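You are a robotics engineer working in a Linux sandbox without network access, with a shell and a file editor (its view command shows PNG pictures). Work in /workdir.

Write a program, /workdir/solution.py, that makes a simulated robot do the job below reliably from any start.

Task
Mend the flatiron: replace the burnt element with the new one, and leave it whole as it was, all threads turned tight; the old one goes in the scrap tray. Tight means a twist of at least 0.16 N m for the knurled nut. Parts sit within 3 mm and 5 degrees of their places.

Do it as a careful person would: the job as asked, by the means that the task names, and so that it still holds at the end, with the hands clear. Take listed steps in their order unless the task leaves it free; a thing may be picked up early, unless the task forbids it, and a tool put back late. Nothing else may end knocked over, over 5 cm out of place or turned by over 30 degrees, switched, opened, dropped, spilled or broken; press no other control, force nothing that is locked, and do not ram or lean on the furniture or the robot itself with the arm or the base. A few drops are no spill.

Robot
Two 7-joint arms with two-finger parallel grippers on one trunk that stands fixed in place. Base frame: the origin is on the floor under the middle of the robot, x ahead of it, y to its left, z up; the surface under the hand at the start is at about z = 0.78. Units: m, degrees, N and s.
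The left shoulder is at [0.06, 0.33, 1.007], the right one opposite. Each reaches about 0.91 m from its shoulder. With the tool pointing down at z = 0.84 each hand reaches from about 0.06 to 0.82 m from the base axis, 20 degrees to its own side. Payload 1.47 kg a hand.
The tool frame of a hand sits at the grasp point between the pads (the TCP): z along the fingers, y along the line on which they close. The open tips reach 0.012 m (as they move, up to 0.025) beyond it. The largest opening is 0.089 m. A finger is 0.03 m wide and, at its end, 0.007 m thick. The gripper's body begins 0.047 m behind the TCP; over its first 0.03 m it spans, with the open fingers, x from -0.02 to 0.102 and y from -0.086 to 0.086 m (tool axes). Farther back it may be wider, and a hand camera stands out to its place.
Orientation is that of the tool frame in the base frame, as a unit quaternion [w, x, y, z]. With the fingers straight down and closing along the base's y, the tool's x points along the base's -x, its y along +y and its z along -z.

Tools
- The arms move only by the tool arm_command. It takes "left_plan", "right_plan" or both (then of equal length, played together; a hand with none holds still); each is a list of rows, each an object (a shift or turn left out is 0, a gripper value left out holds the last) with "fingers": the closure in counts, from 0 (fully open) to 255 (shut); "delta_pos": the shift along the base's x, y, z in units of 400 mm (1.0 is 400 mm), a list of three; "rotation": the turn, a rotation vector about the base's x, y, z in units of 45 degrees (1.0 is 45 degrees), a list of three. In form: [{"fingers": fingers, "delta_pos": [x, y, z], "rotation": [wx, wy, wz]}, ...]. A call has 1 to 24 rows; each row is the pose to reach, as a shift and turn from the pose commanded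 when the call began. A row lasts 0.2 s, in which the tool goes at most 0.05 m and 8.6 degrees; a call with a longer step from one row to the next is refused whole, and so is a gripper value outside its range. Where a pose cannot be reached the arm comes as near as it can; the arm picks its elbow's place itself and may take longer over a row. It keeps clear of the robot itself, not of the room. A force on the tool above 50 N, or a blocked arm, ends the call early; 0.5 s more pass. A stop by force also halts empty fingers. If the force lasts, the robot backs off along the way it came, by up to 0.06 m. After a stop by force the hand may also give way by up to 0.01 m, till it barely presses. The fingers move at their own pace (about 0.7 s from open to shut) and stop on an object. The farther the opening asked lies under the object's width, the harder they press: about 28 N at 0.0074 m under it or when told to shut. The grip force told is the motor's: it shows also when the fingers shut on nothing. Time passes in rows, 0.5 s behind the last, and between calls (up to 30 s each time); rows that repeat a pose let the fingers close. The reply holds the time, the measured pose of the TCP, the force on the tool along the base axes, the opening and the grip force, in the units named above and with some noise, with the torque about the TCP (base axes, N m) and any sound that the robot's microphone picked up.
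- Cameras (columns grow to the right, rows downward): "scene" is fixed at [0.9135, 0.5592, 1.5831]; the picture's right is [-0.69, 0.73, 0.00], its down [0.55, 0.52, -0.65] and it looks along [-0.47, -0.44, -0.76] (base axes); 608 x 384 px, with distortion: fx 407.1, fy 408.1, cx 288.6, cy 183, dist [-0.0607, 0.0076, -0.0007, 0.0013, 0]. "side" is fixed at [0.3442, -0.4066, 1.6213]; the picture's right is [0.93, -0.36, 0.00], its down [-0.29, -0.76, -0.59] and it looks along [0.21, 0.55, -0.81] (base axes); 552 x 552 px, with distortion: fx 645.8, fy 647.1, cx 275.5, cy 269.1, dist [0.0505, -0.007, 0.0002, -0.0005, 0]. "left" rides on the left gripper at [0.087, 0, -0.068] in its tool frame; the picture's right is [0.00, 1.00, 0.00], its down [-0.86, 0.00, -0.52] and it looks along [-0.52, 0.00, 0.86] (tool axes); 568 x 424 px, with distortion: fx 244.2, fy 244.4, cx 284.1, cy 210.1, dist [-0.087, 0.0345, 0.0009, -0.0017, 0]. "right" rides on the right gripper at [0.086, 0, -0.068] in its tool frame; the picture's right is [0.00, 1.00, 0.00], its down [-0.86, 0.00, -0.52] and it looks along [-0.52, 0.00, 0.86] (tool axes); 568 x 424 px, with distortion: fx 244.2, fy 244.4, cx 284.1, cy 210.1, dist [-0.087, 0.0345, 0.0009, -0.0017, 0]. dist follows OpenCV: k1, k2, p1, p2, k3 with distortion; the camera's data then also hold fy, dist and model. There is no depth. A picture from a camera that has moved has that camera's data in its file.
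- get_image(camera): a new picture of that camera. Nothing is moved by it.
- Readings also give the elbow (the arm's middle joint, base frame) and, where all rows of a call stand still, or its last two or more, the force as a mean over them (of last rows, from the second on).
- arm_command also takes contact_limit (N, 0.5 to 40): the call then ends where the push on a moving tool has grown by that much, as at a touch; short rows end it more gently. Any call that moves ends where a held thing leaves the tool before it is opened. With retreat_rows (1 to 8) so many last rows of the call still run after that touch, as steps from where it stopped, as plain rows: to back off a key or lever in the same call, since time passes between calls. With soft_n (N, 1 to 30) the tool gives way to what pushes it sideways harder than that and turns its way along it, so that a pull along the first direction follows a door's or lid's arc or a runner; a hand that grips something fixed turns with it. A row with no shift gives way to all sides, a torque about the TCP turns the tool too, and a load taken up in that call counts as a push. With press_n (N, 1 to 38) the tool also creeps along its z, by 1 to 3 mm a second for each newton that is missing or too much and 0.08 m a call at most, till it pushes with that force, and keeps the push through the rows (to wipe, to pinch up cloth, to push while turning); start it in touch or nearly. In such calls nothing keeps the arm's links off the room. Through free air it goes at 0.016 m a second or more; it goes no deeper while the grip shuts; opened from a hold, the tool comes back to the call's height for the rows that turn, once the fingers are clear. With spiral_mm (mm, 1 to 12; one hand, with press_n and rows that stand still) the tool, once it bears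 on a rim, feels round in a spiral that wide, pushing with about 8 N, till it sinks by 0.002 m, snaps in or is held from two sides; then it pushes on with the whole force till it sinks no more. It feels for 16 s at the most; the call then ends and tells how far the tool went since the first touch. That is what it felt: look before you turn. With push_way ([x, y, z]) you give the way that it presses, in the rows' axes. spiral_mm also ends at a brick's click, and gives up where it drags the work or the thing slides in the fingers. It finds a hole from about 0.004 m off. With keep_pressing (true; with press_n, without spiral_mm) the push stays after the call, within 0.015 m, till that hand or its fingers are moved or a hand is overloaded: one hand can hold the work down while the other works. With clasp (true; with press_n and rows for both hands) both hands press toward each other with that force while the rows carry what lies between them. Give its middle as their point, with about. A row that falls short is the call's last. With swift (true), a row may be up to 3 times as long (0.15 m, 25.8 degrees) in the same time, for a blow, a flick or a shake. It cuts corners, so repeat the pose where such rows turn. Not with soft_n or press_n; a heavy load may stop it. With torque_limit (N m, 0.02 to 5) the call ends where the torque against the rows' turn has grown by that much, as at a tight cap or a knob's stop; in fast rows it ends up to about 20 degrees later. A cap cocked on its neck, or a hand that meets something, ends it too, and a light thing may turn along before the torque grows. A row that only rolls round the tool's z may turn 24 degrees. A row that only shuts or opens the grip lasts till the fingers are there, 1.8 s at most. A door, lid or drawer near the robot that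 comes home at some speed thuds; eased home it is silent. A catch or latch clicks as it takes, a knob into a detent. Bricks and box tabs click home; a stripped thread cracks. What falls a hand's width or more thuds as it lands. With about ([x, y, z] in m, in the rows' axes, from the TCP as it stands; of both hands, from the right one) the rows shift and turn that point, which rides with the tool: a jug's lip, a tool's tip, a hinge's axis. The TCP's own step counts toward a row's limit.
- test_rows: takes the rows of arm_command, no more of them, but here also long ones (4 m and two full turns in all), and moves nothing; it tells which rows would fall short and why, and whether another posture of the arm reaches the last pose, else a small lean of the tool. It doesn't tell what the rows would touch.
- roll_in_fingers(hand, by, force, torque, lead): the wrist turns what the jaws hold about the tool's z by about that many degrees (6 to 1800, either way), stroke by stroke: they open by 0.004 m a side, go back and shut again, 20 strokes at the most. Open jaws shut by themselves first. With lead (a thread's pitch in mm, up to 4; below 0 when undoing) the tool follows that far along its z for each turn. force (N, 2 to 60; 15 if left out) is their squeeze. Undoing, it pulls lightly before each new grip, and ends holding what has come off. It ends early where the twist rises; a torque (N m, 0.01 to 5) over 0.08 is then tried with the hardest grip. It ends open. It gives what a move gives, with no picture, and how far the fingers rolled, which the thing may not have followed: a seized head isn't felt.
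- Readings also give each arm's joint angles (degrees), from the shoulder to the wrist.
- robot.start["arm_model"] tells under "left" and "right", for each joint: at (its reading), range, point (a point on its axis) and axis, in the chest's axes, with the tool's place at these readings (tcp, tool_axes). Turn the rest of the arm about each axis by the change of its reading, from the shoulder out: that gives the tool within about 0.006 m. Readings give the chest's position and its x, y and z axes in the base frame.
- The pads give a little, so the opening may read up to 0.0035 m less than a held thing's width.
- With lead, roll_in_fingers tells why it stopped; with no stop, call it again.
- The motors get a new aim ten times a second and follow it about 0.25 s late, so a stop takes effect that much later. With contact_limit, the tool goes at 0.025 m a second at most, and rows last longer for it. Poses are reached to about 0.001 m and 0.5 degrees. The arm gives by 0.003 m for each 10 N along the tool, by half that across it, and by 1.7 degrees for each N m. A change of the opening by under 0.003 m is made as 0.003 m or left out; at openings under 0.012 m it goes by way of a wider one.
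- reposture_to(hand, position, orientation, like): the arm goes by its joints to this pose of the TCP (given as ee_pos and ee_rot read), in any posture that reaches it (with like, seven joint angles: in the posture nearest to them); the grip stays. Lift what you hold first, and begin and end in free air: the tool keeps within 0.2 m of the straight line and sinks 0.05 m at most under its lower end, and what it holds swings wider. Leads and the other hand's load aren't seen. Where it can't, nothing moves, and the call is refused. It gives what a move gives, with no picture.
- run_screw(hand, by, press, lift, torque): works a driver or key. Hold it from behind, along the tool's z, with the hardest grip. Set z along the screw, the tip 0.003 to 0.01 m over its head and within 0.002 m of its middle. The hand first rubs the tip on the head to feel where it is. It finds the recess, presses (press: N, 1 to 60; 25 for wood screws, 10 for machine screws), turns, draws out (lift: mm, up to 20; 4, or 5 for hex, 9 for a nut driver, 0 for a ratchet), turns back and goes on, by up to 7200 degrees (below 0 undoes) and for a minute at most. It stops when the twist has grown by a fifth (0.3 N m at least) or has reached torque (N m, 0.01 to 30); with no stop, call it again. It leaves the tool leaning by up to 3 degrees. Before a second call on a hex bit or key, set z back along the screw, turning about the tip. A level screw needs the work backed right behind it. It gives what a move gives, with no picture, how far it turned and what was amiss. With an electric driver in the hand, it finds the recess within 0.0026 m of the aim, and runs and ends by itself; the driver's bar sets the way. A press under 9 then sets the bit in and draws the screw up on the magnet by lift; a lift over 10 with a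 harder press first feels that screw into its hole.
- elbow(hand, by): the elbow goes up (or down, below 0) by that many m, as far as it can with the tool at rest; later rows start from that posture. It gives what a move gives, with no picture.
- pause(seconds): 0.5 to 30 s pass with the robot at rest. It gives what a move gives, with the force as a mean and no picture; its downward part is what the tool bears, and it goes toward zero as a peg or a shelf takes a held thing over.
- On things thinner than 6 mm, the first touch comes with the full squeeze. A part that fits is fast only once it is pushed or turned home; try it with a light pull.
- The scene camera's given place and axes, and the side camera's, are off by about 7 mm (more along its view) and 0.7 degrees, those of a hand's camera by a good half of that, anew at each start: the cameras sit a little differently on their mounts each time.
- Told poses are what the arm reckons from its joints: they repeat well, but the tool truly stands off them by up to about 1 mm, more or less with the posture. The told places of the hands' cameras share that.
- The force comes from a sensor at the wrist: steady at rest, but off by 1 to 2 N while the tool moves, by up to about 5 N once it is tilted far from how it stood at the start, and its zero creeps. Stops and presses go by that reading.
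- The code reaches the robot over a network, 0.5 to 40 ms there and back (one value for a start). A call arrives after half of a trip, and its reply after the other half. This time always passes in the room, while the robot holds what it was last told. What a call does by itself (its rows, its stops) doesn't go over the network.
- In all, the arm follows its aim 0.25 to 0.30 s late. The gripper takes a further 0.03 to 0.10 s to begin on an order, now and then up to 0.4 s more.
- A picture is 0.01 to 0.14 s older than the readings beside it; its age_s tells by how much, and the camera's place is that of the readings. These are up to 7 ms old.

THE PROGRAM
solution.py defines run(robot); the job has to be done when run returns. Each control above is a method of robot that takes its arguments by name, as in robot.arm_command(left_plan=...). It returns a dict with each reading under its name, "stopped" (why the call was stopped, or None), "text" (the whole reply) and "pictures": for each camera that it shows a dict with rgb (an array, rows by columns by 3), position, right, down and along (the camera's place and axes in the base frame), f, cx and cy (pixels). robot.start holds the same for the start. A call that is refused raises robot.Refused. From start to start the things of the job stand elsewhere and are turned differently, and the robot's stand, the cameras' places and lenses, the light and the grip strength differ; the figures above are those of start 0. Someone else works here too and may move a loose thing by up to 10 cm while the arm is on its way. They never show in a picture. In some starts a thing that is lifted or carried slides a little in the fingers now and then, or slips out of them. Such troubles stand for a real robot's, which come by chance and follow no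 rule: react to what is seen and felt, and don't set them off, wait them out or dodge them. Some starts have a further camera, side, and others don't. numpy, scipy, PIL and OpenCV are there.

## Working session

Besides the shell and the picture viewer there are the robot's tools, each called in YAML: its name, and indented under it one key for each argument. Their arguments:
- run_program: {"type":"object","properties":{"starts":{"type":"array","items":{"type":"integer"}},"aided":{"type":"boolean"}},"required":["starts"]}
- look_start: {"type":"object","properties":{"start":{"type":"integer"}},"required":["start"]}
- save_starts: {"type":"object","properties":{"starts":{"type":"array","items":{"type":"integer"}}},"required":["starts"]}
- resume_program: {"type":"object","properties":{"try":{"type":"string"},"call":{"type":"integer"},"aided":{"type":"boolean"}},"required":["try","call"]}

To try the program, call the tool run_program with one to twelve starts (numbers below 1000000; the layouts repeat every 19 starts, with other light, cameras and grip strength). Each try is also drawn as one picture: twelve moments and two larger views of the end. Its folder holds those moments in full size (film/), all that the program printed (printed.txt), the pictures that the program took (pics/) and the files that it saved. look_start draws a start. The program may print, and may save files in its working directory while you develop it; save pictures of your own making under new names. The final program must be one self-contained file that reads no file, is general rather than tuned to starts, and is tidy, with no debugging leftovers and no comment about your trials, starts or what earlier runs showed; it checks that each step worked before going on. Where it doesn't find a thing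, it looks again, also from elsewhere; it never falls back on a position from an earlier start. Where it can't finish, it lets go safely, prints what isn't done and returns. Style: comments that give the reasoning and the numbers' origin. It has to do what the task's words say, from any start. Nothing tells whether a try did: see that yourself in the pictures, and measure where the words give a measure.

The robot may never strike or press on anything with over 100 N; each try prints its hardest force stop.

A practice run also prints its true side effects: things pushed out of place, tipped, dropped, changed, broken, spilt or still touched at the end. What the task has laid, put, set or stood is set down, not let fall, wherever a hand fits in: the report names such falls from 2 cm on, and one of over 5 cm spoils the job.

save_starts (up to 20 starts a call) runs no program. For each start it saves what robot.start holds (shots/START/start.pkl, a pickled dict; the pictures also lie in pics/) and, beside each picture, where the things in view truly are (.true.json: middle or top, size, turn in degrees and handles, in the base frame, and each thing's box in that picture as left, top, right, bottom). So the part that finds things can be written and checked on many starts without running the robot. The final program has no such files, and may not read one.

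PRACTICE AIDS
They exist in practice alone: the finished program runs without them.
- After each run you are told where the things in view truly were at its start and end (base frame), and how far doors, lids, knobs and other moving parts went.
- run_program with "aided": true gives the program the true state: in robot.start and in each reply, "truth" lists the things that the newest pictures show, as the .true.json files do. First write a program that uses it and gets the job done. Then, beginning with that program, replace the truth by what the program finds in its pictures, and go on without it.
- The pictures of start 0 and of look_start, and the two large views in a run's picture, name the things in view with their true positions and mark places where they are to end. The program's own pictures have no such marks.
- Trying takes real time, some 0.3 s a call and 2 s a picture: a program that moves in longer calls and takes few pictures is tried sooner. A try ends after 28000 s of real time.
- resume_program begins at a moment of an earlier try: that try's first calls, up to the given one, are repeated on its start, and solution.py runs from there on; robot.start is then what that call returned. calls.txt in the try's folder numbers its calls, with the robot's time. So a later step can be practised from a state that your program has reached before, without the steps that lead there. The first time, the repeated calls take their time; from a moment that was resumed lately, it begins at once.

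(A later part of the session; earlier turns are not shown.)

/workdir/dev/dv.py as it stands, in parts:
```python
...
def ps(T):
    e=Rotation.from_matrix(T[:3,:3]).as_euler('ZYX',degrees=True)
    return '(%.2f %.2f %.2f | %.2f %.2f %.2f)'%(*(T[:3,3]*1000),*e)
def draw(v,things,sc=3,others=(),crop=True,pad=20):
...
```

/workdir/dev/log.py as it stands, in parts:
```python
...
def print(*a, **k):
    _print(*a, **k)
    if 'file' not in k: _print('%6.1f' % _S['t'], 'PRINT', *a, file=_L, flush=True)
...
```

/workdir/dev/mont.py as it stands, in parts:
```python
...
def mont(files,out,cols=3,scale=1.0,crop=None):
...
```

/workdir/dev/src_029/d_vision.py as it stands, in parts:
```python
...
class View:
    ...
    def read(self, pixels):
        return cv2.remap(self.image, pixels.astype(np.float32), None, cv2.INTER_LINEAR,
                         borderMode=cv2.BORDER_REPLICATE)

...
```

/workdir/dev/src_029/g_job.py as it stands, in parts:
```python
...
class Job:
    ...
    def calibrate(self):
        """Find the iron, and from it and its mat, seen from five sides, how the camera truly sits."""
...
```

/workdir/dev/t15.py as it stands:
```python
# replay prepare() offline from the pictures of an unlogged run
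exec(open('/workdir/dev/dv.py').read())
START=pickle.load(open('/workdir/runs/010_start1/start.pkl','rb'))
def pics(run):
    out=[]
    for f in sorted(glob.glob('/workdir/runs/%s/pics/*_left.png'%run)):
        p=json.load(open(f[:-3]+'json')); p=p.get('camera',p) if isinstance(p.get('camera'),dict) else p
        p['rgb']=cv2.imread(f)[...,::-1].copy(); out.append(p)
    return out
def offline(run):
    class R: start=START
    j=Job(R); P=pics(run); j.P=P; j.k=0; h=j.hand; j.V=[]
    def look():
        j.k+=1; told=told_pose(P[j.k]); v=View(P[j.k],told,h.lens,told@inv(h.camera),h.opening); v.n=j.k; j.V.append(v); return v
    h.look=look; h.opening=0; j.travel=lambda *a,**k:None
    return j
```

```bash
cd /workdir && sed -n 265,410p src/g_job.py
```

```text
            views = [self.hand.look()]
            if not (self.match(thing, [start], views, SURE) or self.scan(thing, views, square(start, 0.12))):
                self.hunt(thing)
                if thing in self.aside:  # it may have fallen over, which a single view does not show
                    break
            elif thing.off(start) < 15 * MM:
                break
        else:
            raise Trouble(f"the {thing.shape.name} could not be made out")
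        for part in self.stack:
            part.pose = self.seat_of(part)
        if thing.off(before) > 15 * MM:
            self.moved, self.taken = True, []
            if thing is self.iron:
                self.scan(self.mat, views, square(self.mat.pose, 0.12))

    def measure_hold(self):
        """Find how the held part sits in the fingers; returns the view, or None if it can't be told."""
        part, view = self.held, self.hand.look()
        part.pose = view.hand @ self.hold
        doubt = {NUT: (3, 0.5, 3, 0.3, 3, 0), HOOD: (2, 0.5, 3, 0.7, 4, 4)}.get(part.shape, IN_HAND)
        if not self.match(part, [part.pose], [view], 0.3, doubt):
            return None
        self.hold = inv(view.hand) @ part.pose
        return view

    # ---- moving parts

    def travel(self, target, spare=SPARE):
        """Go to a pose above the studs, or as near to it as the arm reaches."""
        hand = self.hand
        target = hand.nearest(target, spare)
        offset, spin = step_between(hand.aim, target)
        if self.held in (self.new, self.burnt):
            sides = [hand.roll_at(pose) + hand.bearing(pose[:3, 3]) > 0 for pose in (hand.aim, target)]
            if sides[0] != sides[1] and norm(spin) > 20:
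                # The long nose swings out toward the clutter at the back, so turn near the table's edge.
                x, y, z = (hand.aim + target)[:3, 3] / 2
                hand.steer(shift(min(x, self.table.back - 0.19), y, z) @ turn_of(self.held.grip))
        elif not self.held and (norm(offset) > 0.06 or norm(spin) > 20):
            if hand.aim[2, 3] < HIGH - 2 * MM:
                hand.slide(hand.nearest(at_height(hand.aim, HIGH)))
            hand.swing(hand.nearest(at_height(target, max(HIGH, target[2, 3]))))
        offset, spin = step_between(hand.aim, target)
        if norm(offset) > 0.3 * MM or norm(spin) > 0.3:
            hand.steer(target)

    def descend(self, pose, within=2.5 * MM, touch=4):
        """Come down to a pose, feeling all the way; tells whether the hand got there."""
        hand = self.hand
        straight_down = norm((hand.aim - pose)[:2, 3]) < 4 * MM
        if straight_down or hand.slide(hand.nearest(stepped(pose, 0.03 * Z), 0), touch):
            hand.slide(pose, touch)
        return norm((hand.pose - pose)[:3, 3]) < within

    def choose_grip(self, part):
        """The handiest grip for a part as it lies: in reach, clear of the things about it, best
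        also of whatever else is on the table, and unlike those that have failed."""
        table, grips = self.table, part.grips_as_it_lies()
        poses = part.pose @ np.array(grips)
        things = [*self.around(part), self.tray]
        farthest = np.array([carry(pose, UNDERSIDE)[:, 0].max() for pose in poses])
        cost = (np.linspace(0, 1, len(poses))
                + 0.5 * self.hand.strained(poses)
                + 1 * ~table.clears(poses, table.hindrances(things))
                + 20 * np.clip(farthest - table.back - 0.06, 0, 0.1)
                + 4 * ~table.clears(poses, table.heights(things, 2.5 * MM))
                + 8 * ~self.hand.reaches(shift(0, 0, 0.03) @ poses)
                + 16 * (poses[:, 2, 2] < 0.4))
        # Any but the usual grip means setting the part down in between, and only a nut needs little room.
        cost[0] -= 1 if part.shape is NUT else 6
        for failed in self.blocked:
            cost += 4 * (norm(np.array([carry(pose - failed, UNDERSIDE[::20]) for pose in poses])).mean(1) < 0.02)
        return grips[cost.argmin()]

    def grasp(self, part, pose):
        """Come down on a part and shut the fingers."""
        loose_nut = part.shape is NUT and part in self.aside  # may be taken higher up, beside something low
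        if self.descend(pose, (8 if part.on_edge else 4.5 if loose_nut else 2.5) * MM):
            self.hand.fingers(0)
            if abs(self.hand.opening - part.width) < 3 * MM:
                self.blocked = []
                return
        self.blocked.append(pose)
        raise Trouble("the fingers did not get round it")

    def release(self):
        """Open the fingers and rise to where the hand clears the studs."""
        hand, part = self.hand, self.held
        self.held, hand.empty = None, -np.inf
        if part:
            part.pose, part.grip = hand.pose @ self.hold, part.usual
        if abs(hand.opening - GAPE) > 3 * MM:
            hand.fingers(GAPE)
        if part and tilt_of(hand.aim) > 45:  # a finger may be under the handle's bar
            hand.slide(hand.aim @ shift(0, 0, 0.04))
        self.lift(CLEAR)

    def lift(self, height):
        """Rise to a height; slowly near the studs, where a part may jam and lift the iron."""
        hand = self.hand
        if height - hand.aim[2, 3] < 2 * MM:
            return
        at_studs = norm((hand.pose - self.iron.pose)[:2, 3]) < 0.1
        free = height if at_studs else min(height, hand.aim[2, 3] + 0.03)
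        for _ in range(6):
            if hand.slide(at_height(hand.aim, free), self.held and self.held.weight + 5):
                break
            hand.rise(-3 * MM, touch=3)  # ease off, so that the next pull is reckoned from nothing again
        else:
            hand.sink(TABLE, 4)
            raise Slipped("it jammed on the way up, and was put back")
        if height - hand.aim[2, 3] > 2 * MM:
            hand.slide(hand.nearest(at_height(hand.aim, height)))

    def pick(self, part):
        seated = part.lies_at(self.seat_of(part), 1 * MM)
        grip = part.usual if seated else self.choose_grip(part)
        if seated and part in self.nuts:
            self.unscrew(part)
        else:
            self.travel(at_height(part.pose @ grip, CLEAR))
            self.grasp(part, part.pose @ grip)
        if part.on_edge:  # set down with the hand leaned over halfway, it falls flat
            grip = leaned(part.usual, -50 if abs(grip[2, 2]) < 0.65 else 0)
        self.held, self.hold, part.grip = part, inv(grip), grip
        self.hand.empty = part.width - 5 * MM
        self.unstack(part)
        self.lift(part.carry_height)

    def bring_over(self, goal, place):
        """Carry the held part over its place (a function) at a thing that may be moved meanwhile."""
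        for _ in range(3):
            self.travel(self.held.hand_above(place()))
            self.hand.raise_elbow()
            view, before = self.measure_hold(), goal.pose
            if view is None:
                raise Trouble("it hangs too crookedly in the fingers")
            in_sight = goal.edges(view, self.around(goal))[4].sum() > 40
            if in_sight and not self.match(goal, [before], [view], 0.3):
                self.scan(goal, [view], square(before, 0.12))
            if goal.off(before) < 8 * MM:  # half hidden, it is not measured better than before
                goal.pose = before
                return place()
            self.moved = True
        raise Trouble(f"the {goal.shape.name} does not stay put")
```

```bash
cd /workdir && cat src/d_vision.py; cat dev/dv.py
```

```text
# ---------------------------------------------------------------- pictures

def finger_solids(opening):
    """The fingers and the gripper's body in the hand's frame, a little oversize."""
    half = opening / 2 / MM
    tip = 13 * np.clip((half - 20) / 24, 0, 1) ** 2 - 26  # the tips draw back as they open
    solids = [prism(box(-22, 22, -75, 75), 46, 90)]
    for side in (np.array([1, 1, 1]), np.array([1, -1, 1])):
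        pad = prism(box(-13, 13, half - 0.5, half + 9), tip, tip + 40, box(-15, 15, half - 0.5, half + 17))
        link = prism(box(-19, 19, half - 1, half + 25), tip + 35, 70, box(-22, 22, 0, 75))
        solids += [pad * side, link * side]
    return [points * MM for points in solids]


def told_pose(picture):
    pose = shift(picture["position"])
    pose[:3, :3] = Rotation.from_matrix(np.array([picture[k] for k in ("right", "down", "along")]).T).as_matrix()
    return pose


class Lens:
    """How a camera truly sits on its mount: a pose in the told camera's frame."""

    def __init__(self):
        self.error = np.eye(4)


class View:
    """One picture, with the pose and opening of the hand that took it."""

    def __init__(self, picture, told, lens, hand, opening):
        self.image = picture["rgb"].astype(np.float32)
        pixels = self.image[::4, ::4].reshape(-1, 3)
        order = np.argsort(pixels.min(axis=1))
        # The table is the largest bright, colourless thing in view; glints lie above it.
        self.white = np.median(pixels[order[len(order) * 75 // 100:len(order) * 92 // 100]], axis=0) + 1
        self.focal = np.array([picture["f"], picture["fy"]])
        self.centre = np.array([picture["cx"], picture["cy"]])
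        self.dist = picture["dist"]
        self.told, self.lens, self.hand = told, lens, hand
        self.fingers = [planes_of(points) for points in finger_solids(opening)]
        self.slack = np.eye(4)  # this posture's own error, found along with a fit

    @property
    def pose(self):
        return self.told @ self.lens.error @ self.slack

    def project(self, points):
        p = carry(inv(self.pose), points)
        x, y = (p[..., k] / np.maximum(p[..., 2], 1e-3) for k in (0, 1))
        k1, k2, p1, p2, k3 = self.dist
        r2 = np.minimum(x * x + y * y, 3)  # the lens model folds back beyond the picture
        radial = 1 + r2 * (k1 + r2 * (k2 + r2 * k3))
        u = x * radial + 2 * p1 * x * y + p2 * (r2 + 2 * x * x)
        v = y * radial + 2 * p2 * x * y + p1 * (r2 + 2 * y * y)
        return np.stack([u, v], -1) * self.focal + self.centre

    def shows(self, points, things=()):
        """Which points lie inside the picture, and neither behind the fingers nor these things."""
        pixels = self.project(points)
        seen = ((pixels > 3) & (pixels < np.array(self.image.shape[1::-1]) - 4)).all(axis=-1)
        for solids, pose in [(self.fingers, self.hand)] + [(t.shape.solids, t.pose) for t in things]:
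            back = inv(pose)
            seen[seen] = ~hidden_by(solids, carry(back, points[seen]), carry(back, self.pose[:3, 3]))
        return seen

    def read(self, pixels):
        return cv2.remap(self.image, pixels.astype(np.float32), None, cv2.INTER_LINEAR,
                         borderMode=cv2.BORDER_REPLICATE)

    def from_above(self, xs, ys, z):
        """The picture redrawn on the level z (rows along x), and a weight that says how well
        each cell is seen: 0 behind the fingers, else the pixels that fall on it."""
        coarse = np.meshgrid(*[v.reshape(-1, 2).mean(1) for v in (xs, ys)], [z], indexing="ij")
        cells = np.stack(coarse, -1)[:, :, 0]
        rays = cells - self.pose[:3, 3]
        seen = self.shows(cells.reshape(-1, 3)).reshape(cells.shape[:2])
        weight = cv2.erode(seen * (-rays[..., 2] / norm(rays) ** 3), np.ones((3, 3)))
        pixels, weight = (cv2.resize(a.astype(np.float32), None, fx=2, fy=2)
                          for a in (self.project(cells), weight))
        return self.read(pixels), weight


class Thing:
    """A shape at a pose. `doubt` is how far a fit may move it: mm along, then degrees about
    its own axes (one standard deviation)."""

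    def __init__(self, shape, pose, doubt=(0, 0, 0, 0, 0, 0)):
        self.shape, self.pose, self.doubt = shape, pose, doubt
        self.score = self.seen = 0.0

    def off(self, pose):
        """How far the most displaced corner stands from where it would at this pose."""
        return norm(carry(self.pose - pose, self.shape.corners)).max()

    def extent(self, pose):
        """Its middle as seen from above, and its lowest and highest point, at this pose."""
        corners = carry(pose, self.shape.corners)
        low, high = corners.min(axis=0), corners.max(axis=0)
        return (low + high)[:2] / 2, low[2], high[2]

    def hides(self, points, eye):
        back = inv(self.pose)
        return hidden_by(self.shape.solids, carry(back, points), carry(back, eye))

    def edges(self, view, others=()):
        points, along, outward, kind, weight = self.shape.facing(carry(inv(self.pose), view.pose[:3, 3]))
        points, R = carry(self.pose, points), self.pose[:3, :3]
        keep = view.shows(points, [other for other in others if other is not self])
        return points[keep], along[keep] @ R.T, outward[keep] @ R.T, kind[keep], weight[keep]

    def tone(self, views, others=()):
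        """How well its colours agree with the pictures, from 0 to 1, where light falls on it from above."""
        colours, points = zip(*self.shape.patches)
        points, agreed = carry(self.pose, points), []
        lit = ~self.hides(points, self.pose[:3, 3] + 100 * Z)
        for view in views:
            pixels = view.read(view.project(points)[None])[0] / view.white
            shown = np.flatnonzero(lit & view.shows(points, [self, *others]))
            agreed += [likeness(pixels[k], colours[k]) for k in shown]
        return float(np.mean(agreed)) if agreed else 0.5


def half_clear(brightness):
    """The step in grey levels that counts as half an edge: 12 % of the light, plus the grain."""
    return 0.12 * brightness + 5


def match_edges(view, points, along, outward, kind, reach):
    """For each model point, the nearest clear edge across it, within about `reach` (m).

    Returns its offset and the search width in pixels, its clearness (0 to 1), and the
    offset's change per m that the point moves."""
    pixels = view.project(points)
    slopes = np.stack([view.project(points + 1e-5 * axis) - pixels for axis in (X, Y, Z)], -1) / 1e-5
    tangent = unit(np.einsum("nij,nj->ni", slopes, along))
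    normal = tangent[:, ::-1] * [1, -1]
    normal *= np.where(np.einsum("ni,nij,nj->n", normal, slopes, outward) < 0, -1, 1)[:, None]
    gain = np.einsum("ni,nij->nj", normal, slopes)
    width = np.clip(reach * norm(gain), 1.0, 10)
    steps = np.arange(-2 * np.ceil(width.max()) - 2, 2 * np.ceil(width.max()) + 2.1, 0.5)
    across = pixels[:, None] + steps[:, None] * normal[:, None]
    profile = sum(view.read(across + k * tangent[:, None]) for k in (-1, 0, 1)) / 3
    before, here, after = profile[:, :-4], profile[:, 2:-2], profile[:, 4:]
    rise = after - before
    response = np.choose(kind[:, None], [norm(rise) / np.sqrt(3), rise.mean(-1),
                                         (after + before - 2 * here).mean(-1)])
    left, mid, right = response[:, :-2], response[:, 1:-1], response[:, 2:]
    offset = steps[3:-3] + 0.25 * (left - right) / np.minimum(left - 2 * mid + right, -1e-3)
    contrast = np.maximum(mid, 0) / half_clear(here[:, 1:-1].mean(-1))
    clear = np.where((mid >= left) & (mid > right), contrast ** 2 / (1 + contrast ** 2), 0)
    best = np.arange(len(points)), (clear * np.exp(-0.5 * (offset / width[:, None]) ** 2)).argmax(1)
    return offset[best], width, clear[best], gain


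def fit(things, views, reach=4 * MM, others=(), lens_doubt=(0, 0, 0, 0, 0, 0), rounds=8):
    """Move the things (and, given lens_doubt, the camera on its mount) till the edges agree.

    Gauss-Newton on the offsets across the edges. Each thing gets a score from 0 to 1, the
    share of its edges in view that the pictures bear out, and the count of those in view."""
    arm_doubt = (0.4, 0.4, 0.3, 0.05, 0.05, 0.05) if len(views) > 1 else (0,) * 6
    doubt = np.array([t.doubt for t in things] + [arm_doubt] * len(views) + [lens_doubt], float)
    scale = (doubt * [MM, MM, MM, *np.radians([1, 1, 1])]).ravel()
    moved = np.zeros(len(scale))  # in standard deviations
    for width in np.geomspace(reach, 0.4 * MM, rounds - 2).tolist() + [0.4 * MM] * 2:
        normal, pull = np.eye(len(scale)), -moved
        for i, thing in enumerate(things):
            agreed = thing.seen = 0.0
            for j, view in enumerate(views):
                points, along, outward, kind, weight = thing.edges(view, [*things, *others])
                if len(points) == 0:
                    continue
                offset, window, clear, gain = match_edges(view, points, along, outward, kind, width)
                rows = np.zeros((len(points), len(scale)))
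                for k, frame, sign in ((i, thing.pose, 1), (len(things) + j, view.pose, -1),
                                       (len(doubt) - 1, view.pose, -1)):
                    lever = np.cross(points - frame[:3, 3], gain)
                    rows[:, 6 * k:6 * k + 6] = sign * np.c_[gain @ frame[:3, :3], lever @ frame[:3, :3]]
                rows *= scale
                trust = weight * clear / (1 + (offset / (0.7 * window)) ** 2) ** 2 / window ** 2
                normal += rows.T @ (rows * trust[:, None])
                pull = pull + rows.T @ (offset * trust)
                agreed += (weight * clear * np.exp(-0.5 * offset ** 2)).sum()
                thing.seen += weight.sum()
            thing.score = agreed / max(thing.seen, 1e-9)
        step = np.linalg.solve(normal, pull)
        moved += step
        changes = [shift(s[:3]) @ turn(np.degrees(s[3:])) for s in (step * scale).reshape(-1, 6)]
        for thing, change in zip(things, changes):
            thing.pose = thing.pose @ change
        for view, change in zip(views, changes[len(things):]):
            view.slack = view.slack @ change
        views[0].lens.error = views[0].lens.error @ changes[-1]
    for view in views:
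        view.slack = np.eye(4)
    return things[0]


def tint_of(rgb):
    """Log brightness and two log colour ratios."""
    r, g, b = np.moveaxis(np.log(np.asarray(rgb, np.float32) + 0.03), -1, 0)
    return np.stack([(r + g + b) / 3, r - g, g - b], -1)


def likeness(rgb, colour):
    """How like a colour these pixels are, from 0 to 1. Brightness counts for less than hue,
    since shade and sheen change it."""
    aim = tint_of(colour)
    spread = np.r_[0.45, 0.1 + 0.4 * np.abs(aim[1:])].astype(np.float32)
    return np.exp(-0.5 * (((tint_of(rgb) - aim) / spread) ** 2).sum(-1))


def grain_of(image):
    """Edge strength and direction per cell, as a complex number with the angle doubled."""
    scale = half_clear(cv2.blur(image.mean(-1), (3, 3)))[..., None]
    slope = (cv2.Sobel(image, -1, 0, 1) + 1j * cv2.Sobel(image, -1, 1, 0)) / (4 * scale)
    grain = (slope ** 2).mean(-1)
    return grain / (1 + np.abs(grain))


def search(shape, views, area, z, count=3, yaws=range(0, 360, 6)):
    """The likeliest places for a shape that stands at height z with its origin inside
    area (x0, x1, y0, y1): its edges and colours are slid over the views, seen from above."""
    cell = 3 * MM
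    rim = int(norm(shape.corners[:, :2]).max() / cell) + 2
    size = [int((area[k + 1] - area[k]) / cell) + 1 for k in (0, 2)]
    xs, ys = (area[2 * k] + cell * (np.arange(2 * (size[k] + 2 * rim)) / 2 - rim - 0.25) for k in (0, 1))
    layers = {}

    def layer(height, colour=None):
        key = round(height / (8 * MM))
        if key not in layers:
            layers[key] = [view.from_above(xs, ys, z + height) for view in views]
        if (key, colour) not in layers:
            maps = [w * (likeness(cv2.blur(im, (3, 3)) / view.white, colour) if colour else grain_of(im))
                    for view, (im, w) in zip(views, layers[key])]
            mean = sum(maps) / (sum(w for _, w in layers[key]) + 1e-6)
            layers[key, colour] = [cv2.GaussianBlur(np.float32(part), (0, 0), 1.5)[::2, ::2].copy()
                                   for part in (mean.real, mean.imag)]
        return layers[key, colour]

    def under(image, point):
        i, j = np.round(point[:2] / cell).astype(int) + rim
        return image[i:i + size[0], j:j + size[1]]

    points, along, _, _, weight = shape.facing(100 * Z)
    chosen = np.searchsorted(np.cumsum(weight), (np.arange(70) + 0.5) / 70 * weight.sum())
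    scores = []
    for yaw in yaws:
        T = turn(yaw * Z)
        edges, colours = np.zeros((2, *size), np.float32)
        for point, (ax, ay, _) in zip(carry(T, points[chosen]), carry(T, along[chosen])):
            real, imag = layer(point[2])
            edges += under(real, point) * float(ay * ay - ax * ax)
            edges -= under(imag, point) * float(2 * ax * ay)
        for colour, point in shape.patches:
            colours += under(layer(point[2], colour)[0], carry(T, point))
        scores.append(edges / 70 * (0.1 + colours / len(shape.patches)))
    scores, yaws, found = np.array(scores), np.array(yaws), []
    for _ in range(count):
        k, i, j = np.unravel_index(scores.argmax(), scores.shape)
        found.append(flat(area[0] + i * cell, area[2] + j * cell, z, yaws[k]))
        scores[np.abs(wrap(yaws - yaws[k])) < 15, max(i - 4, 0):i + 5, max(j - 4, 0):j + 5] = -1
    return found


def square(pose, half):
    x, y = pose[:2, 3]
    return x - half, x + half, y - half, y + half


def best_fit(shape, guesses, doubt, views, others=(), reach=4 * MM, credit=lambda pose: 1):
    """The best of the fits from these guesses, and from around it: like edges side by side
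    (the element's wires, a rim and its shadow) can catch a single fit."""
    def attempt(pose):
        thing = fit([Thing(shape, pose, doubt)], views, reach, others)
        thing.score *= credit(thing.pose)
        return thing

    def merit(thing):
        return thing.score * (0.5 + thing.tone(views, others)) * thing.seen / (thing.seen + 15)

    def refined(best):
        for _ in range(3):
            rival = max([attempt(best.pose @ nudge) for nudge in nudges], key=merit, default=best)
            if merit(rival) < merit(best) + 0.02:
                break
            best = rival
        return best

    nudges = [shift(s[:3] * MM) @ turn(s[3:]) for s in np.r_[np.diag(doubt), -np.diag(doubt)]
              if np.abs(s).max() >= 3]
    first, *rest = sorted(map(attempt, guesses), key=merit, reverse=True)
    elsewhere = [thing for thing in rest if thing.off(first.pose) > 15 * MM and merit(thing) > 0.6 * merit(first)]
    return max(map(refined, [first, *elsewhere[:1]]), key=merit)

import pickle,glob,json,time,sys,os
sys.path.insert(0,'/workdir/dev')
for _f in sorted(glob.glob('/workdir/src/[a-g]_*.py')): exec(compile(open(_f).read(),_f,'exec'))
from mont import mont
np.set_printoptions(suppress=True,precision=3,linewidth=200)
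def load(f,lens):
    d=pickle.load(open(f if f.endswith('.pkl') else f+'.pkl','rb'))
    H=np.eye(4); H[:3,:3]=d['R']; H[:3,3]=d['pos']; H=H@turn(180*X)
    v=View(d['pic'],told_pose(d['pic']),lens,H,d['opening']); v.truth=d.get('truth'); v.name=f; v.opening=d['opening']
    if isinstance(v.truth,dict): v.truth=v.truth['things']
    return v
def tr(v,name):
    T=v.truth if hasattr(v,'truth') else v
    return [t for t in T if t['name']==name]
def ps(T):
    e=Rotation.from_matrix(T[:3,:3]).as_euler('ZYX',degrees=True)
    return '(%.2f %.2f %.2f | %.2f %.2f %.2f)'%(*(T[:3,3]*1000),*e)
def draw(v,things,sc=3,others=(),crop=True,pad=20):
    im=cv2.resize(v.image.astype(np.uint8)[...,::-1].copy(),None,fx=sc,fy=sc,interpolation=cv2.INTER_CUBIC); allp=[]
    for t in things:
        p,a,o,k,w=t.edges(v,[*things,*others])
        if not len(p): continue
        off,wd,cl,g=match_edges(v,p,a,o,k,0.4*MM); uv=v.project(p); allp.append(uv)
        for u,d,c in zip(uv,off,cl):
            col=(0,255,0) if abs(d)<0.5 and c>0.3 else (0,255,255) if abs(d)<1.2 and c>0.3 else (0,0,255)
            cv2.circle(im,tuple(np.round(((u+0.5)*sc-0.5)*16).astype(int)),18,col,-1,cv2.LINE_AA,4)
    if crop and allp:
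        a=np.concatenate(allp); lo=np.maximum(a.min(0)-pad,0).astype(int)*sc; hi=(a.max(0)+pad).astype(int)*sc
        im=im[lo[1]:hi[1],lo[0]:hi[0]]
    return im
def ortho(v,T,x0,x1,y0,y1,z,res,grid=10):
    # part frame, mm. cols: x, rows: -y
    xs=np.arange(x0,x1,res); ys=np.arange(y1,y0,-res); Xg,Yg=np.meshgrid(xs,ys)
    P=carry(T,np.stack([Xg,Yg,np.full_like(Xg,z)],-1)*MM)
    im=cv2.remap(v.image,v.project(P).astype(np.float32),None,cv2.INTER_CUBIC).clip(0,255).astype(np.uint8)[...,::-1].copy()
    if grid:
        for x in np.arange(np.ceil(x0/grid)*grid,x1,grid):
            for y in np.arange(np.ceil(y0/grid)*grid,y1,grid):
                cv2.circle(im,(int(round((x-x0)/res)),int(round((y1-y)/res))),3 if x%50==0 and y%50==0 else 1,(255,128,0),-1)
    return im
SH={s.name:s for s in (BASE,PLATE,HOOD,HANDLE,NUT,NEW,BURNT,TRAY,MAT)}
def lv(run,n):
    d=pickle.load(open('/workdir/runs/%s/v%03d.pkl'%(run,n),'rb')); p=dict(d['pic']); p['rgb']=cv2.imdecode(p['rgb'],1)
    lens=Lens(); lens.error=d['lens']; v=View(p,told_pose(p),lens,d['hand'],d['opening']); v.d=d; v.truth=d['truth']; v.n=n
    if 'told' in d: v.told=d['told']
    sh=Shape('iron').add(BASE,np.eye(4)); names=[n for n,_ in d['stack']]
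    for n_,seat in d['stack'][names.index('hood') if 'hood' in names else 0:]: sh.add(SH[n_],seat)
    v.iron=Thing(sh,d['iron'],(3,3,.2,0,0,2)); v.aside=[Thing(SH[n_],T,(3,3,.5,.5,.5,3)) for n_,T in d['aside'] if not(d['held'] and n_==d['held'][0] and n_!='nut')]
    v.held=d['held'] and Thing(SH[d['held'][0]],d['hand']@d['held'][1],(3,.5,3,.7,4,1))
    return v
```

```bash
cd /workdir && python3 -c "
import cv2,numpy as np,glob
fs=sorted(glob.glob('runs/029_start2005/pics/0*_left.png'))[1:7]
ims=[cv2.imread(f) for f in fs]
cv2.imwrite('dev/tmp_2005.png',np.vstack([np.hstack(ims[:3]),np.hstack(ims[3:6])]))
"
```

```text
(no output)
```

View /workdir/dev/tmp_2005.png

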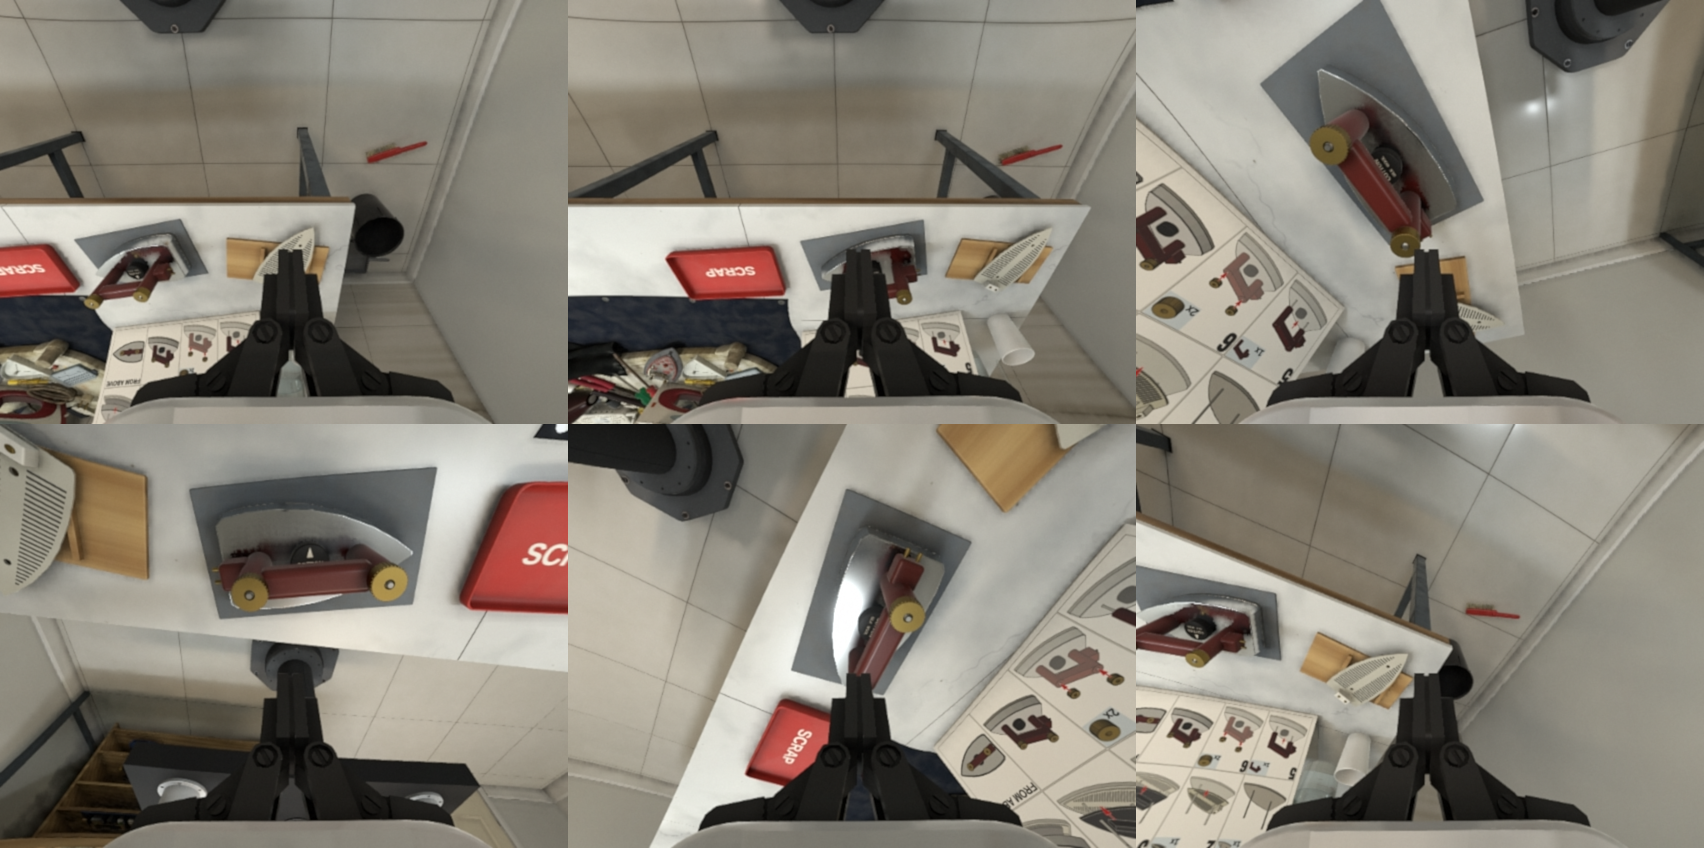

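```bash
cd /workdir && cat > dev/t17.py <<'E'
exec(open('/workdir/dev/t15.py').read())
run=sys.argv[1]
j=offline(run)
_fit=fit
def fit(things,views,*a,**k):
    r=_fit(things,views,*a,**k)
    if len(views)==5: print('  fit',[(t.shape.name,round(t.score,2),int(t.seen),ps(t.pose)) for t in things],'lens',ps(views[0].lens.error))
    return r
_bf=best_fit
def best_fit(shape,guesses,*a,**k):
    r=_bf(shape,guesses,*a,**k)
    print(' best',shape.name,[ps(g) for g in guesses],'->',ps(r.pose),round(r.score,2),int(r.seen))
    return r
try:
    j.calibrate()
except Trouble as e: print(e)
mont([draw(v,[j.iron,j.mat],sc=2) for v in j.V[-5:]],'dev/tmp_a.png') if 0 else None
ims=[draw(v,[j.iron,j.mat],sc=2,crop=False) for v in j.V[-5:]]
ims.append(ims[0]*0)
cv2.imwrite('dev/tmp_a.png',cv2.resize(np.vstack([np.hstack(ims[:3]),np.hstack(ims[3:])]),None,fx=.55,fy=.55,interpolation=cv2.INTER_AREA))
E
python3 dev/t17.py 029_start2005
```

```text
 best iron ['(711.00 123.00 784.00 | -78.00 0.00 0.00)', '(711.00 126.00 784.00 | 102.00 0.00 0.00)', '(726.00 132.00 784.00 | -60.00 0.00 0.00)'] -> (715.63 119.78 779.60 | -77.72 0.00 0.00) 0.59 829
 best mat ['(714.63 112.78 780.00 | -78.00 0.00 0.00)', '(714.63 112.78 780.00 | 102.00 0.00 0.00)', '(711.63 127.78 780.00 | -78.00 0.00 0.00)'] -> (719.61 110.35 775.17 | -77.88 0.00 0.00) 0.72 177
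  fit [('mat', np.float64(0.4), 403, '(714.71 108.59 779.99 | -77.99 0.00 0.00)')] lens (0.30 0.22 -6.94 | 0.03 -0.19 0.20)
 best iron ['(703.63 119.78 784.00 | -77.72 0.00 0.00)', '(694.63 134.78 784.00 | -71.72 0.00 0.00)'] -> (703.86 123.40 784.24 | -77.81 0.00 0.00) 0.23 1487
 best iron ['(703.63 116.78 784.00 | 99.28 0.00 0.00)', '(688.63 113.78 784.00 | 96.28 0.00 0.00)'] -> (703.31 115.86 784.10 | 98.46 0.00 0.00) 0.19 1472
  fit [('iron', np.float64(0.28), 2326, '(704.26 122.95 784.22 | -77.75 0.00 0.00)'), ('mat', np.float64(0.43), 418, '(713.52 107.70 780.02 | -78.07 0.00 0.00)')] lens (1.02 -0.51 -7.82 | 0.08 -0.31 0.24)
 best iron ['(657.00 207.00 784.00 | 144.00 0.00 0.00)', '(711.00 126.00 784.00 | -78.00 0.00 0.00)', '(726.00 135.00 784.00 | -60.00 0.00 0.00)'] -> (713.68 123.96 779.59 | -77.62 0.00 0.00) 0.59 805
 best mat ['(712.68 116.96 780.00 | -78.00 0.00 0.00)', '(712.68 116.96 780.00 | 102.00 0.00 0.00)', '(709.68 131.96 780.00 | -78.00 0.00 0.00)'] -> (717.21 114.55 775.46 | 102.06 0.00 0.00) 0.7 159
  fit [('mat', np.float64(0.63), 381, '(708.66 108.14 779.99 | 101.83 0.00 0.00)')] lens (-2.28 -1.58 -8.20 | 0.25 -0.03 0.48)
 best iron ['(704.68 117.96 784.00 | -77.62 0.00 0.00)', '(719.68 123.96 784.00 | -83.62 0.00 0.00)'] -> (704.73 117.65 784.28 | -78.28 0.00 0.00) 0.39 1509
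 best iron ['(704.68 117.96 784.00 | 102.38 0.00 0.00)', '(683.68 108.96 784.00 | 102.38 0.00 0.00)'] -> (704.83 117.75 784.20 | 102.61 0.00 0.00) 0.3 1477
  fit [('iron', np.float64(0.51), 2437, '(705.46 117.36 784.22 | -78.08 0.00 0.00)'), ('mat', np.float64(0.87), 394, '(707.92 108.28 780.06 | 102.02 0.00 0.00)')] lens (-2.86 -4.91 -9.91 | 0.08 0.08 0.14)
```

```bash
cd /workdir && ls runs | sed 's/_start.*//' | uniq -c | tr '\n' ' '; cat > dev/t18.py <<'E'
# base calibration of stored runs
exec(open('/workdir/dev/t15.py').read())
out={}
for run in sys.argv[2:]:
    run=os.path.basename(run); j=offline(run); t=time.time()
    try: j.calibrate()
    except Exception as e: print(run,'fail',e); continue
    out[run]=(j.hand.lens.error,j.iron.pose,j.mat.pose,j.k)
    print(run,j.k,ps(j.hand.lens.error),'%.2f %.2f'%(j.iron.score,j.mat.score),'%.1fs'%(time.time()-t),flush=True)
pickle.dump(out,open(sys.argv[1],'wb'))
E
export OMP_NUM_THREADS=1 OPENBLAS_NUM_THREADS=1
python3 dev/t18.py dev/cal_a.pkl runs/029_* runs/023_* > dev/cal_a.txt & python3 dev/t18.py dev/cal_b.pkl runs/028_* runs/027_* > dev/cal_b.txt; wait; cat dev/cal_a.txt dev/cal_b.txt
```

```text
      1 002       1 003       1 004       1 005       1 006       1 007       1 008       1 009      12 010       4 011       4 012       4 013       1 014       4 015       4 016       8 017      12 018      12 019       1 020      12 021      12 022      12 023      12 024      12 025       4 026      12 027      12 028      12 029 029_start2000 5 (1.69 1.19 7.74 | -0.15 -0.12 -0.61) 0.51 0.86 15.1s
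029_start2001 5 (-1.66 1.97 1.88 | -0.01 0.29 -0.42) 0.49 0.83 13.9s
029_start2002 5 (6.00 0.14 0.38 | -0.12 0.25 -0.20) 0.48 0.84 14.9s
029_start2003 5 (-3.66 1.71 3.30 | 0.02 0.36 0.29) 0.66 0.92 16.1s
029_start2004 5 (0.10 4.82 6.26 | -0.05 0.33 -0.60) 0.46 0.84 16.3s
029_start2005 10 (-2.86 -4.91 -9.91 | 0.08 0.08 0.14) 0.51 0.87 26.4s
029_start2006 5 (2.03 0.97 -1.67 | -0.37 0.31 -0.20) 0.51 0.87 14.5s
029_start2007 5 (2.75 -5.09 -1.03 | -0.50 0.22 0.39) 0.59 0.88 12.8s
029_start2008 5 (1.72 1.67 3.13 | -0.08 -0.18 0.04) 0.49 0.84 13.1s
029_start2009 5 (2.23 4.03 0.73 | -0.41 -0.10 0.05) 0.49 0.85 13.3s
029_start2010 5 (0.34 -1.39 -7.81 | -0.19 0.45 0.12) 0.45 0.82 11.3s
029_start2011 5 (-2.03 1.98 -4.25 | 0.51 0.32 -0.24) 0.53 0.90 13.2s
023_start1000 5 (1.01 2.89 4.71 | 0.42 -0.22 -0.08) 0.57 0.88 13.7s
023_start1001 5 (1.38 -4.09 1.40 | -0.10 -0.24 -0.07) 0.60 0.89 13.3s
023_start1002 5 (3.46 2.18 -2.79 | 0.34 0.08 -0.38) 0.51 0.86 13.5s
023_start1003 5 (-1.24 3.48 -4.61 | -0.08 0.41 -0.10) 0.60 0.90 12.8s
023_start1004 5 (-0.81 3.12 1.21 | 0.11 -0.05 -0.11) 0.56 0.91 13.9s
023_start1005 5 (-0.30 -0.76 4.91 | -0.10 0.24 0.11) 0.59 0.89 14.7s
023_start1006 5 (-3.31 -1.28 -2.85 | -0.05 0.44 0.03) 0.63 0.91 14.3s
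023_start1007 5 (-0.51 4.06 1.72 | 0.07 -0.33 -0.44) 0.53 0.88 20.6s
023_start1008 5 (-0.58 1.64 -3.63 | 0.21 0.11 -0.22) 0.54 0.87 13.6s
023_start1009 5 (-1.38 -1.99 1.15 | 0.36 0.58 -0.08) 0.60 0.89 13.6s
023_start1010 5 (4.12 2.40 3.50 | -0.34 0.08 -0.43) 0.65 0.91 15.7s
023_start1011 5 (0.10 1.83 6.03 | 0.12 -0.05 -0.10) 0.62 0.91 13.8s
028_start3008 5 (2.12 4.47 -1.09 | 0.45 0.06 -0.04) 0.61 0.91 16.9s
028_start3009 5 (2.18 0.24 7.11 | 0.26 0.46 0.19) 0.49 0.83 18.3s
028_start3010 5 (0.46 -0.86 -4.12 | -0.07 -0.12 0.02) 0.61 0.89 13.7s
028_start3011 5 (2.00 -6.20 -6.23 | -0.15 -0.07 -0.50) 0.60 0.89 17.0s
028_start3012 5 (3.89 -0.95 -5.51 | 0.06 0.29 -0.24) 0.58 0.89 14.2s
028_start3013 5 (-0.82 0.23 -0.29 | 0.58 0.01 -0.17) 0.49 0.85 16.4s
028_start3014 5 (-0.51 -2.59 0.86 | -0.18 -0.08 -0.13) 0.58 0.89 13.9s
028_start3015 5 (-1.95 3.80 -2.45 | 0.45 -0.04 -0.53) 0.60 0.90 12.3s
028_start3016 5 (1.50 0.60 -8.97 | 0.30 0.23 -0.42) 0.57 0.89 13.6s
028_start3017 5 (-4.57 1.32 -1.59 | 0.04 -0.22 -0.03) 0.61 0.91 11.5s
028_start3018 5 (1.33 3.33 1.55 | 0.48 -0.04 0.18) 0.54 0.88 13.1s
028_start3025 5 (-0.64 -3.56 1.38 | -0.39 -0.09 -0.20) 0.48 0.81 13.5s
027_start1027 5 (1.25 -4.47 5.37 | 0.12 0.36 -0.13) 0.62 0.91 19.2s
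027_start1028 5 (2.37 2.58 -5.21 | -0.10 -0.27 -0.08) 0.62 0.91 14.4s
027_start1032 5 (1.37 3.13 3.23 | -0.17 0.24 0.45) 0.45 0.80 13.2s
027_start1035 5 (-1.39 3.71 3.85 | 0.00 0.13 -0.31) 0.53 0.88 13.1s
027_start3000 5 (0.32 -3.85 -3.32 | 0.08 0.34 -0.05) 0.56 0.87 14.7s
027_start3001 5 (2.06 -2.91 -1.53 | -0.32 -0.19 0.30) 0.61 0.91 13.8s
027_start3002 5 (0.48 2.47 -0.04 | 0.45 0.08 -0.11) 0.47 0.84 14.5s
027_start3003 5 (-3.33 2.39 6.76 | -0.27 -0.16 -0.30) 0.59 0.89 16.9s
027_start3004 5 (-1.20 -0.61 1.71 | 0.03 0.18 0.07) 0.49 0.83 13.3s
027_start3005 5 (3.58 -0.74 -3.00 | 0.20 0.09 0.00) 0.60 0.88 13.8s
027_start3006 5 (-0.20 2.28 3.78 | 0.14 0.14 0.03) 0.59 0.89 14.5s
027_start3007 5 (0.22 -1.33 3.90 | 0.02 -0.20 -0.64) 0.58 0.91 13.6s
```

```bash
cd /workdir && cat runs/029_start2003/printed.txt; wc -l runs/029_start2003/calls.txt; ls runs/029_start2003/pics | wc -l; cat src/e_hand.py
```

```text
pressure plate: it slipped out of the fingers
nut: it slipped out of the fingers
nut: the fingers did not get round it
nut: the fingers did not get round it
nut: the fingers did not get round it
nut: the fingers did not get round it
nut: the fingers did not get round it
nut: the fingers did not get round it
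nut: the fingers did not get round it
nut: the fingers did not get round it
nut: the fingers did not get round it
Stopped: the nut could not be put in its place. Not done: screwing a nut on.
650 runs/029_start2003/calls.txt
220

# ---------------------------------------------------------------- the arm
# A hand's frame is the tool frame turned over: z up the wrist, x toward the camera. At the
# identity the fingers point down, so a hand that holds a part upright shares its axes.

TURN_OVER = turn(180 * X)
TIPS = 25 * MM       # how far the nearly shut fingers reach below the TCP
SPARE = 12 * MM      # reach kept in hand, since a stretched arm follows badly
ROLL_END = 160       # the wrist rolls 175 degrees either way


class Trouble(Exception):
    """A step did not work out."""


class Slipped(Trouble):
    """The held part has left the fingers."""


class Hand:
    def __init__(self, robot, side):
        self.robot, self.side, self.lens = robot, side, Lens()
        first_joint = robot.start["arm_model"][side]["point"][0]
        self.shoulder = robot.start["chest position"] + np.array(first_joint) @ robot.start["chest axes"]
        self.empty = -np.inf  # the opening below which the fingers have lost what they held
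        self.note(robot.start)
        self.aim = self.pose  # the commanded pose, which rows are reckoned from
        self.camera = inv(self.pose) @ told_pose(robot.start["pictures"][side])

    def note(self, reply):
        """Keep the readings of a reply; tells whether the call ran without a stop."""
        w, x, y, z = reply[self.side + "_ee_rot"]
        tool = shift(reply[self.side + "_ee_pos"])
        tool[:3, :3] = Rotation.from_quat([x, y, z, w]).as_matrix()
        self.pose = tool @ TURN_OVER
        self.elbow = reply[self.side + "_elbow"]
        self.twist = reply[self.side + "_ft_torque"][2]
        self.opening = reply[self.side + "_opening"]
        self.stopped = reply.get("stopped")
        self.short = "out of reach" in reply.get("text", "")
        if self.stopped or self.short:
            self.aim = self.pose
        if "left the tool" in (self.stopped or "") or self.opening < self.empty:
            raise Slipped("it slipped out of the fingers")
        return not self.stopped

    def look(self):
        self.note(self.robot.pause(seconds=0.5))  # a picture is up to 0.14 s old: let the arm settle
        picture = self.robot.get_image(camera=self.side)["pictures"][self.side]
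        # The camera's axes are told more finely than the tool's. Its place has an offset of its
        # own, of up to 1 mm, so the place is taken from the readings that the arm is steered by.
        pose = shift(self.pose[:3, 3]) @ turn_of(told_pose(picture) @ inv(self.camera))
        return View(picture, pose @ self.camera, self.lens, pose, self.opening)

    def bearing(self, point):
        return np.degrees(np.arctan2(point[1] - self.shoulder[1], point[0] - self.shoulder[0]))

    def spare(self, poses):
        """How much farther the arm could stretch. From the arm model: the wrist lies 0.247 up the
        tool and 0.076 off its axis, and at most 0.649 from the shoulder."""
        up = poses[..., :3, 2]
        span = poses[..., :3, 3] + 0.247 * up - self.shoulder
        along = (span * up).sum(-1)
        return 0.649 - np.hypot(along, norm(span - along[..., None] * up) - 0.076)

    def roll_at(self, poses):
        """The wrist's roll at these poses, with the elbow straight up."""
        offset = poses[..., :2, 3] - self.shoulder[:2]
        yaw = np.arctan2(poses[..., 1, 0], poses[..., 0, 0])
        return wrap(np.degrees(yaw - np.arctan2(offset[..., 1], offset[..., 0])))

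    def reaches(self, poses):
        """Whether the arm's length and the wrist's bend allow these poses."""
        outward = (unit(poses[..., :2, 3] - self.shoulder[:2]) * poses[..., :2, 2]).sum(-1)
        return (self.spare(poses) >= SPARE) & (outward < 0.55)

    def strained(self, poses):
        """Near the end of the wrist's roll, the elbow has to swing aside to make up the rest."""
        return np.abs(self.roll_at(poses)) > ROLL_END + 1

    def nearest(self, pose, spare=SPARE):
        """The pose, drawn in toward the shoulder till it is in reach."""
        inward = unit((self.shoulder - pose[:3, 3]) * [1, 1, 0])
        for _ in range(150):
            if self.spare(pose) >= spare:
                break
            pose = stepped(pose, 2 * MM * inward)
        return pose

    def play(self, rows, **limits):
        """Rows of (shift, turn, finger counts or None), in m and degrees."""
        plan = [{"delta_pos": list(np.divide(offset, 0.4)), "rotation": list(np.divide(spin, 45)),
                 **({} if fingers is None else {"fingers": fingers})} for offset, spin, fingers in rows]
        reply = self.robot.arm_command(**{self.side + "_plan": plan}, **limits)
        self.aim = stepped(self.aim, *rows[-1][:2])
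        return self.note(reply)

    def slide(self, target, touch=None, step=0.04):
        """Go straight to a pose; with `touch` (N), slowly, and only till it pushes that hard."""
        limits = {"contact_limit": touch} if touch else {}
        while True:
            offset, spin = step_between(self.aim, target)
            count = int(max(norm(offset) / (min(step, 5 * MM) if touch else step), norm(spin) / 8)) + 1
            rows = [(offset * k / count, spin * k / count, None) for k in range(1, count + 1)]
            if count < 24:
                return self.play(rows + rows[-1:], **limits)
            if not self.play(rows[:24] if count > 26 else rows[:20], **limits) or self.short:
                return not self.stopped

    def steer(self, target):
        """Go straight to a pose, turning the way round that the wrist's range allows. The pace
        is gentle, so that a part that slips is not flung."""
        start = self.aim
        yaws = [self.roll_at(pose) + self.bearing(pose[:3, 3]) for pose in (start, target)]
        legs = int(abs(yaws[1] - yaws[0]) / 150) + 1
        for k in range(1, legs + 1):
            via = stepped(start, (target - start)[:3, 3] * k / legs, (yaws[1] - yaws[0]) * k / legs * Z)
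            if not self.slide(via if k < legs else target, step=0.025):
                raise Trouble("the arm was stopped on its way")

    def raise_elbow(self):
        """Bring a wandered elbow up again: the arm's own error changes with its posture."""
        across = np.cross(Z, unit((self.pose[:3, 3] - self.shoulder) * [1, 1, 0]))
        if abs((self.elbow - self.shoulder) @ across) > 0.04:
            with suppress(self.robot.Refused):
                self.note(self.robot.elbow(hand=self.side, by=0.2))

    def rise(self, height, **options):
        return self.slide(stepped(self.aim, height * Z), **options)

    def settle(self, target, touch):
        """Go to a pose, and take out most of the lag if it is more than the arm's smallest step."""
        self.slide(target, touch)
        lag = (self.pose - target)[:3, 3]
        if norm(lag[:2]) > 0.6 * MM:
            self.aim = stepped(self.aim, 0.7 * lag)
            self.slide(target, touch)

    def sink(self, height, touch, step=5 * MM):
        """Go straight down to a height, or till something bears the tool. A stop lets the arm
        give way, so what merely binds on a stud's flank comes free and the way is taken up again."""
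        while True:
            start = self.pose[2, 3]
            if self.slide(at_height(self.aim, height), touch, step) or self.pose[2, 3] > start - 1 * MM:
                return

    def swing(self, target):
        """Go to a pose by the joints, elbow up, which undoes the wandering that many straight
        moves bring. The tool may sag by 50 mm on the way."""
        x, y, z, w = Rotation.from_matrix((target @ TURN_OVER)[:3, :3]).as_quat()
        out = norm((target[:3, 3] - self.shoulder)[:2]) - 0.55
        like = [-self.bearing(target[:3, 3]), 16 + 220 * out, 0, 97 - 300 * out, 0, 68 + 90 * out,
                np.clip(self.roll_at(target), -170, 170)]
        try:
            reply = self.robot.reposture_to(hand=self.side, position=list(target[:3, 3]),
                                            orientation=[w, x, y, z], like=like)
        except self.robot.Refused:
            return self.steer(target)
        self.aim = target
        if not self.note(reply):
            raise Trouble("the arm was stopped on its way")

    @staticmethod
    def counts(opening):
        """The fingers' order for an opening; 0 is shut, which also presses hardest."""
        return float(np.clip(252.5 - 2820 * opening, 0, 255)) if opening else 255

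    def fingers(self, opening):
        self.play([(STILL, STILL, self.counts(opening))] * 2)

    def roll(self, angle, opening, offset=STILL, pace=24, **limits):
        """Set the fingers, then turn about the upright while shifting by `offset`."""
        count = int(np.ceil(abs(angle) / pace))
        return self.play([(offset * k / count, angle * k / count * Z, self.counts(opening))
                          for k in range(count + 1)], **limits)
```

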